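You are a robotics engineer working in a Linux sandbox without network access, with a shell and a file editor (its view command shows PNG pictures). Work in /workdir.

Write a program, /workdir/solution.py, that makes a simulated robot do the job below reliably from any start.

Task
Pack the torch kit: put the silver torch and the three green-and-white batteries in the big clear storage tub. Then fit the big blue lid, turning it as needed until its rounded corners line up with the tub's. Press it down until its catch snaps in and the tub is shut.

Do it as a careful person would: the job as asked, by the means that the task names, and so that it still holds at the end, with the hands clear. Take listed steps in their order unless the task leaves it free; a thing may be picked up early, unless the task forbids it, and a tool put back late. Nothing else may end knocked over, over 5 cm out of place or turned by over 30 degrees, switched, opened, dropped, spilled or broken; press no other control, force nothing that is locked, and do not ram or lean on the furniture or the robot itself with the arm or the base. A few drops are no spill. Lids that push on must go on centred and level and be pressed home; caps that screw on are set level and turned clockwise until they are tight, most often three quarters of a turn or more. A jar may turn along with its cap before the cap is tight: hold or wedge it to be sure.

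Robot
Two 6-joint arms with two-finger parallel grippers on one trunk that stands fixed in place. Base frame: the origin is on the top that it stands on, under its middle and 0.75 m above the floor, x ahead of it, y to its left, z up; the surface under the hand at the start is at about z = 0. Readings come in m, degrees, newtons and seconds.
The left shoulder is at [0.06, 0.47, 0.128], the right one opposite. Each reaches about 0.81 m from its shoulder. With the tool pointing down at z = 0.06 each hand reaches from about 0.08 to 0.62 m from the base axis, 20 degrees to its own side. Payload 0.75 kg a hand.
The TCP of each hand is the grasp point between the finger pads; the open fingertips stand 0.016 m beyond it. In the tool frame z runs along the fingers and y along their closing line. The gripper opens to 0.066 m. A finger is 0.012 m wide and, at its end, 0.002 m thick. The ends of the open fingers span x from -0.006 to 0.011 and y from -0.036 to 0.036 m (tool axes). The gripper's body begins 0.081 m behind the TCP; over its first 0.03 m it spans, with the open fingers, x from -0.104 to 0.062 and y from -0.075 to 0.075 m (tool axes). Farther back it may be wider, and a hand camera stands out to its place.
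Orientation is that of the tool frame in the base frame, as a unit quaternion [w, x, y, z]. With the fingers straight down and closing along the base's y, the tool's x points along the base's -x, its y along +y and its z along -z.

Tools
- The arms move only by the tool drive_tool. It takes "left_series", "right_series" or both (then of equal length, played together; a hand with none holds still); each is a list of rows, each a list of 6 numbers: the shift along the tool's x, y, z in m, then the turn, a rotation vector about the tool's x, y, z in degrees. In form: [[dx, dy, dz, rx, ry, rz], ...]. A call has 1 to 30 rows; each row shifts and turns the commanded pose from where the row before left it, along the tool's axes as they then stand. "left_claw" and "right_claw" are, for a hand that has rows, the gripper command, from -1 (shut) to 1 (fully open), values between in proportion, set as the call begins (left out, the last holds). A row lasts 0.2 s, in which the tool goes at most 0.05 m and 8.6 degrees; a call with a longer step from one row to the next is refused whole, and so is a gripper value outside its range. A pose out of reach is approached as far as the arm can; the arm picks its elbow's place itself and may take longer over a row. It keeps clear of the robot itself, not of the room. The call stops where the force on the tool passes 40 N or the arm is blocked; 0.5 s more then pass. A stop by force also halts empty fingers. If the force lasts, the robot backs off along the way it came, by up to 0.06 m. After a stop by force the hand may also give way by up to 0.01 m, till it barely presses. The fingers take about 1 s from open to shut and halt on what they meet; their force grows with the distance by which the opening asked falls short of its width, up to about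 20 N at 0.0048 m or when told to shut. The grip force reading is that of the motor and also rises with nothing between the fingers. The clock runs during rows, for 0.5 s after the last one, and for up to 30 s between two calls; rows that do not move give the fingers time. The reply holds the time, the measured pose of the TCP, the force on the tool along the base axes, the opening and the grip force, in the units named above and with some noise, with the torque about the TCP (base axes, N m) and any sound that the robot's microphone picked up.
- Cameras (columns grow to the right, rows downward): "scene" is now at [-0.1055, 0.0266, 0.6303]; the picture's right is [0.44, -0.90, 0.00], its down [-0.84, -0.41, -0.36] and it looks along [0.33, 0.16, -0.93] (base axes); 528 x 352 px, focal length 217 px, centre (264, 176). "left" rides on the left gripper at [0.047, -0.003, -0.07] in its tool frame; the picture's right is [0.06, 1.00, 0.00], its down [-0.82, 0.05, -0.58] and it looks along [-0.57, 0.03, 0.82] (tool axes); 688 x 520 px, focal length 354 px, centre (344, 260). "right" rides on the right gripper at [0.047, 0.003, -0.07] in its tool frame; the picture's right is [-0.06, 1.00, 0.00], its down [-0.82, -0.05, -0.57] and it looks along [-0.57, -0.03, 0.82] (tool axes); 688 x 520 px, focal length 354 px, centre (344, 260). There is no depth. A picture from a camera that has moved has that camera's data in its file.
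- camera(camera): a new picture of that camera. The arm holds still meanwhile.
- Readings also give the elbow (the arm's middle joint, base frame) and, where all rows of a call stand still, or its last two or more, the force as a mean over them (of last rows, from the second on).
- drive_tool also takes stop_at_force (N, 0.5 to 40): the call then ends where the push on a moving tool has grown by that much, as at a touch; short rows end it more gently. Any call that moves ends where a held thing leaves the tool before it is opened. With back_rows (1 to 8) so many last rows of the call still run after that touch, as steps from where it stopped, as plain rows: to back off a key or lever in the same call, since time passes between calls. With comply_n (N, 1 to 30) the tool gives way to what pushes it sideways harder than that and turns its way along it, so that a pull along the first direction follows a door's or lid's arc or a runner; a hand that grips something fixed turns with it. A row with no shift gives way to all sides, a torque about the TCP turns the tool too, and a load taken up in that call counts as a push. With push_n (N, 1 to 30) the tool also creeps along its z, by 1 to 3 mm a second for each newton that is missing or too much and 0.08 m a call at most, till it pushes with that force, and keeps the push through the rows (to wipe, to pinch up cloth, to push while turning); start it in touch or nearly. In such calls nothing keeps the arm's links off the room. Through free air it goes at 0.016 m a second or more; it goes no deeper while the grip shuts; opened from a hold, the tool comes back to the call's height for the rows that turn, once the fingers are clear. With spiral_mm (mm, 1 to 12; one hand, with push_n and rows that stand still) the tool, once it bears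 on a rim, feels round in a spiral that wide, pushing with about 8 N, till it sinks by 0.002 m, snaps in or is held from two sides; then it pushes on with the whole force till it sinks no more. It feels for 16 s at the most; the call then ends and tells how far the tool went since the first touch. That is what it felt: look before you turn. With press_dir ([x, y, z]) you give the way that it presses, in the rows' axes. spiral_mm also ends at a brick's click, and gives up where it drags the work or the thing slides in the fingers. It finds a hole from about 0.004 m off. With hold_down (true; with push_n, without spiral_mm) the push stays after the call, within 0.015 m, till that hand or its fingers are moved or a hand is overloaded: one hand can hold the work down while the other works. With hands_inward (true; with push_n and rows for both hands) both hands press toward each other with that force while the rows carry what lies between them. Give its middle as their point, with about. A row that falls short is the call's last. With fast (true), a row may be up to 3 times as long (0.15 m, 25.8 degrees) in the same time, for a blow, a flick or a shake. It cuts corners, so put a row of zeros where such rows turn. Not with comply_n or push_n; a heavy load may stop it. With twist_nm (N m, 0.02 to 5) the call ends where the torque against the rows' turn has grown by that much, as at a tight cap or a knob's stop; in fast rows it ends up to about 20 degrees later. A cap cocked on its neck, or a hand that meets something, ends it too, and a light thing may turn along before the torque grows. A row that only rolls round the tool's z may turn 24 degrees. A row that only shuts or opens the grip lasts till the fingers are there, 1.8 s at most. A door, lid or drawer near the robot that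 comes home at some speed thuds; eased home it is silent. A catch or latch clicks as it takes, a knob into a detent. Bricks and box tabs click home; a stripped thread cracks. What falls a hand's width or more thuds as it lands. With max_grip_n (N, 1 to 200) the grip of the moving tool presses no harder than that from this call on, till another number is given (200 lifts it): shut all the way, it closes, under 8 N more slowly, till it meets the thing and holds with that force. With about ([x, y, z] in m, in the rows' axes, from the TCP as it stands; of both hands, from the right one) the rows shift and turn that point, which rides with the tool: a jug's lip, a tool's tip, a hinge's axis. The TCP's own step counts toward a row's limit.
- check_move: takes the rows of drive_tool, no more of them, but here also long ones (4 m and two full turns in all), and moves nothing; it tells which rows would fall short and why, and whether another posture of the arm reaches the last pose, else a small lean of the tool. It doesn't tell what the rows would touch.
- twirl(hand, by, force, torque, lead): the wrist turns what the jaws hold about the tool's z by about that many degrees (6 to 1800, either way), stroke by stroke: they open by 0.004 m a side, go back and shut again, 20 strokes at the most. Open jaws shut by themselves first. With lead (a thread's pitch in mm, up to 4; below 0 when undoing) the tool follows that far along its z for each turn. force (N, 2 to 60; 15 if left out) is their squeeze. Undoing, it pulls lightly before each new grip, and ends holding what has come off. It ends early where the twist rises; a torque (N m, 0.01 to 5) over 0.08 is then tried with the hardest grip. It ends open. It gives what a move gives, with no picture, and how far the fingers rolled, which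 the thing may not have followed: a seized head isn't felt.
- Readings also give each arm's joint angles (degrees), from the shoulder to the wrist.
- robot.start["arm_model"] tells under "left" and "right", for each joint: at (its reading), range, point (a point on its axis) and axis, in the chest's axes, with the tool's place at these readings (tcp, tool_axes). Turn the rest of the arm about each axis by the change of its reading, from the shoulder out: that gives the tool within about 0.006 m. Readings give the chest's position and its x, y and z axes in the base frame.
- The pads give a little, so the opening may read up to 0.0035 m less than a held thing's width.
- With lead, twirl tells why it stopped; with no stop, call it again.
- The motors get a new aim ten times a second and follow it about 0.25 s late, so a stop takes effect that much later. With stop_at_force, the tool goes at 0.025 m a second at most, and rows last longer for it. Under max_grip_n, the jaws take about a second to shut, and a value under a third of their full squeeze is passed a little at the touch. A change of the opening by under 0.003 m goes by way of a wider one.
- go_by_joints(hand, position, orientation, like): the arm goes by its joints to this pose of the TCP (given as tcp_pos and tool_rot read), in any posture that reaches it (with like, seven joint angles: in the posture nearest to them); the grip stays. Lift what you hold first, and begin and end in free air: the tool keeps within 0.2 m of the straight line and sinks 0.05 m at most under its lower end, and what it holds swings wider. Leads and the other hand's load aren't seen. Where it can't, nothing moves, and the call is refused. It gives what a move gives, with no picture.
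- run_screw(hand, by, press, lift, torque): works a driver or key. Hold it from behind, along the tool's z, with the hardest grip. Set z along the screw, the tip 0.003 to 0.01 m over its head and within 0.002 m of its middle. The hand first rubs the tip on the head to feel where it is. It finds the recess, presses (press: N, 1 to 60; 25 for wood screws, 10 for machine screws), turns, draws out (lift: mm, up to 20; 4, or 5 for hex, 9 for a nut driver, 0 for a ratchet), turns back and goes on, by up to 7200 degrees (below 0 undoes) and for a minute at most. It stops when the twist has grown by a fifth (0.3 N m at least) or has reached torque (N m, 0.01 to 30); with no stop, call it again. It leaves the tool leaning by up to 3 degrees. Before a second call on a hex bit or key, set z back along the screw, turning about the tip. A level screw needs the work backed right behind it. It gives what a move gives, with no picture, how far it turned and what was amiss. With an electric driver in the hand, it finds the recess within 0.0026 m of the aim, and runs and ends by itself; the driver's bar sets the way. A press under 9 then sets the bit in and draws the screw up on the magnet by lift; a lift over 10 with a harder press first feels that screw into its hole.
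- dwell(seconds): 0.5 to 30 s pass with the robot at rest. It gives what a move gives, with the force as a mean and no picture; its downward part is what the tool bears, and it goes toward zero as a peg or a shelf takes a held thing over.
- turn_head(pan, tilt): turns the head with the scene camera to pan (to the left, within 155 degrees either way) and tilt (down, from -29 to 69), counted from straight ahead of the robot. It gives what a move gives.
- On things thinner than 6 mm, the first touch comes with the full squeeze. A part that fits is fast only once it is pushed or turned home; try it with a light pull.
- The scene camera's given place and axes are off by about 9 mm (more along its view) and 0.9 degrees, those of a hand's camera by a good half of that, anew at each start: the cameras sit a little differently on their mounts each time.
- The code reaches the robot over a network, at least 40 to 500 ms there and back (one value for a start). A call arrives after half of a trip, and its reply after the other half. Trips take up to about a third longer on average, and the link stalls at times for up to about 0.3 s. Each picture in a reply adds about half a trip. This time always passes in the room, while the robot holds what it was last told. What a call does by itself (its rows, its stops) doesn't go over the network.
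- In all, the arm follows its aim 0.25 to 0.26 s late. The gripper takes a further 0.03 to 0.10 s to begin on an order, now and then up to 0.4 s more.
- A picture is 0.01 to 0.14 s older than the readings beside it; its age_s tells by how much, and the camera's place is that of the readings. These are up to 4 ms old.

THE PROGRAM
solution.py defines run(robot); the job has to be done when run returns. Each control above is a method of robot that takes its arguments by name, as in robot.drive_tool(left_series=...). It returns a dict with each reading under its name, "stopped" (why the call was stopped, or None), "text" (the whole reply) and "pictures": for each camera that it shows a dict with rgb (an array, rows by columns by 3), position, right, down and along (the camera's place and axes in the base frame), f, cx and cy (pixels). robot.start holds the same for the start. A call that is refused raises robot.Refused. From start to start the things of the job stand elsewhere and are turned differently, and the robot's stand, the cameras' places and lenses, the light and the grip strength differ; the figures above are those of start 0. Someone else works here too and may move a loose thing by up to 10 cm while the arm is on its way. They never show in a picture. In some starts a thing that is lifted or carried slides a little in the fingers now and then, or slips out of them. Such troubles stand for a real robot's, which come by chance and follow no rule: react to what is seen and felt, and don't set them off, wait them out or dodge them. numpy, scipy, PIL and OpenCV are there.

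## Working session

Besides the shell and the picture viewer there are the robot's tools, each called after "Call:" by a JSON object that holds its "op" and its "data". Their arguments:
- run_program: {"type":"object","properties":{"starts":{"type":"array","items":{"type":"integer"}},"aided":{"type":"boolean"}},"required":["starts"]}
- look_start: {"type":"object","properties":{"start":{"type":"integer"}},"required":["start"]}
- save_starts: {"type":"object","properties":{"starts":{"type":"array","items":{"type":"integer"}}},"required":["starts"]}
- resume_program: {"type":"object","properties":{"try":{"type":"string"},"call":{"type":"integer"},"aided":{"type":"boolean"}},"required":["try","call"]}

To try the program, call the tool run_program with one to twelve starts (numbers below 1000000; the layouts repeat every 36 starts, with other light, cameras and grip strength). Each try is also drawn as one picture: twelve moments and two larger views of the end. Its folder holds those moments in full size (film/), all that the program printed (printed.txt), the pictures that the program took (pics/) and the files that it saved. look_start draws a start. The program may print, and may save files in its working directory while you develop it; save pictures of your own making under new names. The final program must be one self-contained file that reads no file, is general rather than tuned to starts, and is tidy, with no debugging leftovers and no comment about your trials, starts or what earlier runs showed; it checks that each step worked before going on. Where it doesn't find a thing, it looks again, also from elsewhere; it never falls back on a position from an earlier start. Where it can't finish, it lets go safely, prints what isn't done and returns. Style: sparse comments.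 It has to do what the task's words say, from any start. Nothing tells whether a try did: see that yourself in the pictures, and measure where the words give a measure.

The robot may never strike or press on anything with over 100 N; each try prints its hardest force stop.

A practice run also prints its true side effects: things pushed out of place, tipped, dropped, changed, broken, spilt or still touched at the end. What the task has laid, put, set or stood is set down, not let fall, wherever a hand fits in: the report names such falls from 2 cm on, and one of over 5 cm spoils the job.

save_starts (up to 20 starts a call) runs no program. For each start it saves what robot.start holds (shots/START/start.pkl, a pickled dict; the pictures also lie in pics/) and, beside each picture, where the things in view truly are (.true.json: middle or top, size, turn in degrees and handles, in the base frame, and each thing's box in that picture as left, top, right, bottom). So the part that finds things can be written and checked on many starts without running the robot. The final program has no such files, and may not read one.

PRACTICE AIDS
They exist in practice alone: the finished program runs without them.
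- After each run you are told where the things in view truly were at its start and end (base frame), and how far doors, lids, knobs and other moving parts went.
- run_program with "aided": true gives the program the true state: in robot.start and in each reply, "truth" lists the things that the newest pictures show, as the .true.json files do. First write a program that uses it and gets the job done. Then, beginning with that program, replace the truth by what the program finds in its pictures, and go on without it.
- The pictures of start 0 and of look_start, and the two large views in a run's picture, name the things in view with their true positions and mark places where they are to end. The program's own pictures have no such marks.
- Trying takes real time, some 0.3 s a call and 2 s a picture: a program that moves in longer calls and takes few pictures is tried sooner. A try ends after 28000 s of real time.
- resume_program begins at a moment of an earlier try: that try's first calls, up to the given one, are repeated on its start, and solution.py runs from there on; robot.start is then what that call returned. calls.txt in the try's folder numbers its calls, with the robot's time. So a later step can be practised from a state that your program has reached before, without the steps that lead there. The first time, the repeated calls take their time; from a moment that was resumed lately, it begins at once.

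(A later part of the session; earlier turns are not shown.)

Call:
{"op": "run_program", "data": {"starts": [41,72,38,39,42,43,44,45], "aided": true}}

```text
start 41: the program ran to its end; ended at 980 s after 495 calls; force stops 0; side effects: none; picture: runs/043_start41/film.png
truly, at the start (base frame, m): torch middle [0.25, 0.284, 0.022], turned 63.0 degrees; clear storage tub middle [0.24, 0.062, 0.054], turned -90.0 degrees; battery middle [0.096, 0.374, 0.007], turned 59.0 degrees; battery middle [0.145, 0.337, 0.007], turned -82.0 degrees; battery middle [0.16, 0.449, 0.007], turned 52.0 degrees; surface spray bottle trigger middle [0.244, 0.57, 0.18], turned to -0.0 degrees (shut 0.0, open 20.0); surface spray bottle middle [0.275, 0.57, 0.112], turned 0.0 degrees; gift box lid middle [0.21, 0.77, 0.087], turned -84.0 degrees; pink battery box lid middle [0.32, -0.609, 0.028], turned to -0.0 degrees (shut 0.0, open 110.0); battery middle [0.295, -0.588, 0.011], turned -90.0 degrees; battery middle [0.319, -0.635, 0.011], turned -93.0 degrees; gift box middle [0.21, 0.77, 0.039], turned -84.0 degrees; pink battery box middle [0.32, -0.609, 0.011], turned -90.0 degrees; battery middle [0.346, -0.598, 0.011], turned -89.0 degrees; eraser middle [0.29, 0.442, 0.006], turned -90.0 degrees
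truly, at the end (base frame, m): torch middle [0.246, 0.051, 0.026], turned 127.0 degrees; clear storage tub middle [0.24, 0.058, 0.054], turned -90.0 degrees; battery middle [0.296, 0.062, 0.011], turned -137.0 degrees; battery middle [0.285, 0.1, 0.011], turned -163.0 degrees; surface spray bottle trigger middle [0.244, 0.57, 0.18], turned to -0.0 degrees (shut 0.0, open 20.0); surface spray bottle middle [0.275, 0.57, 0.112], turned 0.0 degrees; eraser middle [0.29, 0.442, 0.006], turned -90.0 degrees; battery middle [0.295, -0.588, 0.011], turned -90.0 degrees; pink battery box lid middle [0.32, -0.609, 0.028], turned to -0.0 degrees (shut 0.0, open 110.0); pink battery box middle [0.32, -0.609, 0.011], turned -90.0 degrees; battery middle [0.346, -0.598, 0.011], turned -89.0 degrees; battery middle [0.319, -0.635, 0.011], turned -93.0 degrees; gift box lid middle [0.21, 0.77, 0.087], turned -84.0 degrees; gift box middle [0.21, 0.77, 0.039], turned -84.0 degrees
truly, parts that move: surface spray bottle trigger turns from 0 (shut) to 20 (open) degrees: -0 at the start, -0 to -0 on the way, -0 at the end; pink battery box lid turns from 0 (shut) to 110 (open) degrees: -0 at the start, -0 to -0 on the way, -0 at the end
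The tub is shut.

start 72: the program ran to its end; ended at 845 s after 331 calls; force stops 0; side effects: none; picture: runs/043_start72/film.png
truly, at the start (base frame, m): torch middle [0.141, 0.281, 0.022], turned 89.0 degrees; clear storage tub middle [0.247, 0.041, 0.054], turned -93.0 degrees; battery middle [0.058, 0.32, 0.007], turned -109.0 degrees; battery middle [0.225, 0.232, 0.007], turned 167.0 degrees; battery middle [0.156, 0.462, 0.007], turned 139.0 degrees; blue tub lid middle [0.173, -0.27, 0.007], turned -90.0 degrees; eraser middle [0.223, 0.4, 0.006], turned -90.0 degrees
truly, at the end (base frame, m): torch middle [0.25, 0.039, 0.026], turned -41.0 degrees; clear storage tub middle [0.248, 0.036, 0.054], turned -93.0 degrees; battery middle [0.187, -0.009, 0.011], turned -42.0 degrees; surface spray bottle trigger middle [0.294, 0.57, 0.18], turned to -0.0 degrees (shut 0.0, open 20.0); surface spray bottle middle [0.325, 0.57, 0.112], turned 0.0 degrees; eraser middle [0.223, 0.4, 0.006], turned -90.0 degrees; battery middle [0.344, -0.588, 0.011], turned -90.0 degrees; pink battery box lid middle [0.37, -0.61, 0.028], turned to -0.0 degrees (shut 0.0, open 110.0); pink battery box middle [0.37, -0.61, 0.011], turned -90.0 degrees; battery middle [0.396, -0.598, 0.011], turned -89.0 degrees; battery middle [0.369, -0.635, 0.011], turned -93.0 degrees; gift box lid middle [0.26, 0.77, 0.087], turned -84.0 degrees; gift box middle [0.26, 0.77, 0.039], turned -84.0 degrees
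truly, parts that move: pink battery box lid turns from 0 (shut) to 110 (open) degrees: -0 at the start, -0 to -0 on the way, -0 at the end; surface spray bottle trigger turns from 0 (shut) to 20 (open) degrees: -0 at the start, -0 to -0 on the way, -0 at the end
The tub is shut.

start 38: the program ran to its end; ended at 695 s after 323 calls; force stops 0; side effects: none; picture: runs/043_start38/film.png
truly, at the start (base frame, m): torch middle [0.25, 0.295, 0.022], turned -103.0 degrees; clear storage tub middle [0.29, 0.069, 0.054], turned -90.0 degrees; battery middle [0.167, 0.317, 0.007], turned -136.0 degrees; battery middle [0.37, 0.333, 0.007], turned -126.0 degrees; battery middle [0.196, 0.455, 0.007], turned -127.0 degrees; surface spray bottle trigger middle [0.294, 0.57, 0.18], turned to -0.0 degrees (shut 0.0, open 20.0); pink battery box lid middle [0.37, -0.609, 0.028], turned to -0.0 degrees (shut 0.0, open 110.0); battery middle [0.345, -0.588, 0.011], turned -90.0 degrees; battery middle [0.396, -0.598, 0.011], turned -89.0 degrees; pink battery box middle [0.37, -0.609, 0.011], turned -90.0 degrees; battery middle [0.369, -0.635, 0.011], turned -93.0 degrees; eraser middle [0.34, 0.449, 0.006], turned -90.0 degrees; surface spray bottle middle [0.325, 0.57, 0.112], turned 0.0 degrees; blue tub lid middle [0.29, -0.221, 0.007], turned -90.0 degrees
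truly, at the end (base frame, m): torch middle [0.278, 0.076, 0.026], turned -35.0 degrees; clear storage tub middle [0.287, 0.062, 0.054], turned -91.0 degrees; surface spray bottle trigger middle [0.294, 0.57, 0.18], turned to -0.0 degrees (shut 0.0, open 20.0); surface spray bottle middle [0.325, 0.57, 0.112], turned 0.0 degrees; eraser middle [0.34, 0.449, 0.006], turned -90.0 degrees; battery middle [0.345, -0.588, 0.011], turned -90.0 degrees; pink battery box lid middle [0.37, -0.609, 0.028], turned to -0.0 degrees (shut 0.0, open 110.0); pink battery box middle [0.37, -0.609, 0.011], turned -90.0 degrees; battery middle [0.396, -0.598, 0.011], turned -89.0 degrees; battery middle [0.369, -0.635, 0.011], turned -93.0 degrees; gift box lid middle [0.26, 0.77, 0.087], turned -84.0 degrees; gift box middle [0.26, 0.77, 0.039], turned -84.0 degrees
truly, parts that move: surface spray bottle trigger turns from 0 (shut) to 20 (open) degrees: -0 at the start, -0 to -0 on the way, -0 at the end; pink battery box lid turns from 0 (shut) to 110 (open) degrees: -0 at the start, -0 to -0 on the way, -0 at the end
The tub is shut.

start 39: the program ran to its end; ended at 830 s after 378 calls; force stops 0; side effects: none; picture: runs/043_start39/film.png
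truly, at the start (base frame, m): torch middle [0.239, 0.113, 0.022], turned 95.0 degrees; clear storage tub middle [0.29, -0.117, 0.054], turned -90.0 degrees; battery middle [0.168, 0.061, 0.007], turned -150.0 degrees; battery middle [0.295, 0.214, 0.007], turned -78.0 degrees; battery middle [0.252, 0.302, 0.007], turned 87.0 degrees; eraser middle [0.34, 0.263, 0.006], turned -90.0 degrees; blue tub lid middle [0.29, -0.407, 0.007], turned -90.0 degrees
truly, at the end (base frame, m): torch middle [0.274, -0.131, 0.026], turned 33.0 degrees; clear storage tub middle [0.288, -0.112, 0.054], turned -90.0 degrees; battery middle [0.261, -0.088, 0.011], turned -85.0 degrees; battery middle [0.345, -0.17, 0.011], turned -83.0 degrees; battery middle [0.325, -0.177, 0.011], turned 113.0 degrees; surface spray bottle trigger middle [0.294, 0.57, 0.18], turned to -0.0 degrees (shut 0.0, open 20.0); surface spray bottle middle [0.325, 0.57, 0.112], turned 0.0 degrees; battery middle [0.344, -0.588, 0.011], turned -90.0 degrees; pink battery box lid middle [0.37, -0.61, 0.028], turned to -0.0 degrees (shut 0.0, open 110.0); pink battery box middle [0.37, -0.61, 0.011], turned -90.0 degrees; gift box lid middle [0.26, 0.77, 0.087], turned -84.0 degrees; battery middle [0.396, -0.598, 0.011], turned -89.0 degrees; battery middle [0.369, -0.635, 0.011], turned -93.0 degrees; eraser middle [0.34, 0.263, 0.006], turned -90.0 degrees; gift box middle [0.26, 0.77, 0.039], turned -84.0 degrees; blue tub lid middle [0.288, -0.112, 0.107], turned -89.0 degrees
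truly, parts that move: pink battery box lid turns from 0 (shut) to 110 (open) degrees: -0 at the start, -0 to -0 on the way, -0 at the end; surface spray bottle trigger turns from 0 (shut) to 20 (open) degrees: -0 at the start, -0 to -0 on the way, -0 at the end; catch slides from 0 (shut) to 2 (open) mm: -0 at the start, -0 to -0 on the way, -0 at the end
The tub is shut.

start 42: the program ran to its end; ended at 689 s after 295 calls; force stops 0; side effects: none; picture: runs/043_start42/film.png
truly, at the start (base frame, m): torch middle [0.231, 0.139, 0.022], turned 47.0 degrees; clear storage tub middle [0.29, -0.08, 0.054], turned -90.0 degrees; battery middle [0.108, 0.202, 0.007], turned -67.0 degrees; battery middle [0.271, 0.286, 0.007], turned 160.0 degrees; battery middle [0.17, 0.259, 0.007], turned -30.0 degrees; eraser middle [0.34, 0.3, 0.006], turned -90.0 degrees; surface spray bottle trigger middle [0.294, 0.57, 0.18], turned to -0.0 degrees (shut 0.0, open 20.0); blue tub lid middle [0.29, -0.37, 0.007], turned -90.0 degrees; surface spray bottle middle [0.325, 0.57, 0.112], turned 0.0 degrees
truly, at the end (base frame, m): clear storage tub middle [0.289, -0.077, 0.054], turned -89.0 degrees; battery middle [0.333, -0.136, 0.011], turned 152.0 degrees; battery middle [0.28, -0.018, 0.011], turned -72.0 degrees; surface spray bottle trigger middle [0.294, 0.57, 0.18], turned to -0.0 degrees (shut 0.0, open 20.0); surface spray bottle middle [0.325, 0.57, 0.112], turned 0.0 degrees; battery middle [0.344, -0.588, 0.011], turned -90.0 degrees; pink battery box lid middle [0.37, -0.61, 0.028], turned to -0.0 degrees (shut 0.0, open 110.0); eraser middle [0.34, 0.3, 0.006], turned -90.0 degrees; pink battery box middle [0.37, -0.61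, 0.011], turned -90.0 degrees; gift box lid middle [0.26, 0.77, 0.087], turned -84.0 degrees; battery middle [0.396, -0.598, 0.011], turned -89.0 degrees; battery middle [0.369, -0.635, 0.011], turned -93.0 degrees; gift box middle [0.26, 0.77, 0.039], turned -84.0 degrees; blue tub lid middle [0.289, -0.077, 0.107], turned -88.0 degrees
truly, parts that move: surface spray bottle trigger turns from 0 (shut) to 20 (open) degrees: -0 at the start, -0 to -0 on the way, -0 at the end; pink battery box lid turns from 0 (shut) to 110 (open) degrees: -0 at the start, -0 to -0 on the way, -0 at the end
The tub is shut.

start 43: the program ran to its end; ended at 671 s after 286 calls; force stops 0; side effects: none; picture: runs/043_start43/film.png
truly, at the start (base frame, m): torch middle [0.317, 0.338, 0.022], turned 178.0 degrees; clear storage tub middle [0.29, 0.141, 0.054], turned -90.0 degrees; battery middle [0.169, 0.376, 0.007], turned -152.0 degrees; battery middle [0.296, 0.456, 0.007], turned -167.0 degrees; battery middle [0.172, 0.544, 0.007], turned 29.0 degrees; blue tub lid middle [0.29, -0.149, 0.007], turned -90.0 degrees; surface spray bottle trigger middle [0.294, 0.62, 0.18], turned to -0.0 degrees (shut 0.0, open 20.0); eraser middle [0.34, 0.521, 0.006], turned -90.0 degrees
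truly, at the end (base frame, m): clear storage tub middle [0.291, 0.131, 0.054], turned -92.0 degrees; battery middle [0.252, 0.077, 0.011], turned 143.0 degrees; surface spray bottle trigger middle [0.294, 0.62, 0.18], turned to -0.0 degrees (shut 0.0, open 20.0); surface spray bottle middle [0.325, 0.62, 0.112], turned 0.0 degrees; battery middle [0.344, -0.538, 0.011], turned -90.0 degrees; pink battery box lid middle [0.37, -0.56, 0.028], turned to -0.0 degrees (shut 0.0, open 110.0); eraser middle [0.34, 0.521, 0.006], turned -90.0 degrees; pink battery box middle [0.37, -0.56, 0.011], turned -90.0 degrees; battery middle [0.369, -0.585, 0.011], turned -93.0 degrees; battery middle [0.396, -0.548, 0.011], turned -89.0 degrees; blue tub lid middle [0.291, 0.131, 0.106], turned -92.0 degrees; gift box lid middle [0.26, 0.82, 0.087], turned -84.0 degrees
truly, parts that move: surface spray bottle trigger turns from 0 (shut) to 20 (open) degrees: -0 at the start, -0 to -0 on the way, -0 at the end; pink battery box lid turns from 0 (shut) to 110 (open) degrees: -0 at the start, -0 to -0 on the way, -0 at the end
The tub is shut.

start 44: the program ran to its end; ended at 615 s after 287 calls; force stops 0; side effects: none; picture: runs/043_start44/film.png
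truly, at the start (base frame, m): torch middle [0.101, 0.228, 0.022], turned -2.0 degrees; clear storage tub middle [0.209, 0.023, 0.054], turned -88.0 degrees; battery middle [0.041, 0.334, 0.007], turned -16.0 degrees; battery middle [0.318, 0.194, 0.007], turned -35.0 degrees; battery middle [0.237, 0.409, 0.007], turned 114.0 degrees; surface spray bottle trigger middle [0.244, 0.52, 0.18], turned to -0.0 degrees (shut 0.0, open 20.0); pink battery box lid middle [0.32, -0.659, 0.028], turned to -0.0 degrees (shut 0.0, open 110.0); surface spray bottle middle [0.275, 0.52, 0.112], turned 0.0 degrees; battery middle [0.295, -0.638, 0.011], turned -90.0 degrees; battery middle [0.319, -0.685, 0.011], turned -93.0 degrees; pink battery box middle [0.32, -0.659, 0.011], turned -90.0 degrees; battery middle [0.346, -0.648, 0.011], turned -89.0 degrees; eraser middle [0.29, 0.396, 0.006], turned -90.0 degrees
truly, at the end (base frame, m): torch middle [0.206, 0.04, 0.026], turned -44.0 degrees; clear storage tub middle [0.209, 0.026, 0.054], turned -88.0 degrees; battery middle [0.175, -0.016, 0.011], turned 148.0 degrees; surface spray bottle trigger middle [0.244, 0.52, 0.18], turned to -0.0 degrees (shut 0.0, open 20.0); surface spray bottle middle [0.275, 0.52, 0.112], turned 0.0 degrees; eraser middle [0.29, 0.396, 0.006], turned -90.0 degrees; gift box lid middle [0.21, 0.72, 0.087], turned -84.0 degrees; battery middle [0.295, -0.638, 0.011], turned -90.0 degrees; pink battery box lid middle [0.32, -0.659, 0.028], turned to -0.0 degrees (shut 0.0, open 110.0); gift box middle [0.21, 0.72, 0.039], turned -84.0 degrees; battery middle [0.346, -0.648, 0.011], turned -89.0 degrees; pink battery box middle [0.32, -0.659, 0.011], turned -90.0 degrees; battery middle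 [0.319, -0.685, 0.011], turned -93.0 degrees
truly, parts that move: surface spray bottle trigger turns from 0 (shut) to 20 (open) degrees: -0 at the start, -0 to -0 on the way, -0 at the end; pink battery box lid turns from 0 (shut) to 110 (open) degrees: -0 at the start, -0 to -0 on the way, -0 at the end
The tub is shut.

start 45: the program ran to its end; ended at 535 s after 272 calls; force stops 0; side effects: none; picture: runs/043_start45/film.png
truly, at the start (base frame, m): torch middle [0.202, 0.192, 0.022], turned -10.0 degrees; clear storage tub middle [0.207, 0.008, 0.054], turned 176.0 degrees; battery middle [0.051, 0.336, 0.007], turned -51.0 degrees; battery middle [0.29, 0.338, 0.007], turned -108.0 degrees; battery middle [0.172, 0.355, 0.007], turned -168.0 degrees; surface spray bottle trigger middle [0.294, 0.57, 0.18], turned to -0.0 degrees (shut 0.0, open 20.0); pink battery box lid middle [0.37, -0.609, 0.028], turned to -0.0 degrees (shut 0.0, open 110.0); battery middle [0.345, -0.588, 0.011], turned -90.0 degrees; battery middle [0.396, -0.598, 0.011], turned -89.0 degrees; pink battery box middle [0.37, -0.609, 0.011], turned -90.0 degrees; battery middle [0.369, -0.635, 0.011], turned -93.0 degrees; eraser middle [0.238, 0.4, 0.006], turned -90.0 degrees; surface spray bottle middle [0.325, 0.57, 0.112], turned 0.0 degrees; blue tub lid middle [0.188, -0.27, 0.007], turned -90.0 degrees
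truly, at the end (base frame, m): torch middle [0.192, 0.016, 0.026], turned -45.0 degrees; clear storage tub middle [0.206, 0.019, 0.054], turned 176.0 degrees; battery middle [0.23, 0.069, 0.011], turned -100.0 degrees; surface spray bottle trigger middle [0.294, 0.57, 0.18], turned to -0.0 degrees (shut 0.0, open 20.0); surface spray bottle middle [0.325, 0.57, 0.112], turned 0.0 degrees; eraser middle [0.238, 0.4, 0.006], turned -90.0 degrees; battery middle [0.345, -0.588, 0.011], turned -90.0 degrees; pink battery box lid middle [0.37, -0.609, 0.028], turned to -0.0 degrees (shut 0.0, open 110.0); pink battery box middle [0.37, -0.609, 0.011], turned -90.0 degrees; battery middle [0.396, -0.598, 0.011], turned -89.0 degrees; battery middle [0.369, -0.635, 0.011], turned -93.0 degrees; gift box lid middle [0.26, 0.77, 0.087], turned -84.0 degrees; gift box middle [0.26, 0.77, 0.039], turned -84.0 degrees
truly, parts that move: surface spray bottle trigger turns from 0 (shut) to 20 (open) degrees: -0 at the start, -0 to -0 on the way, -0 at the end; pink battery box lid turns from 0 (shut) to 110 (open) degrees: -0 at the start, -0 to -0 on the way, -0 at the end
The tub is shut.
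```

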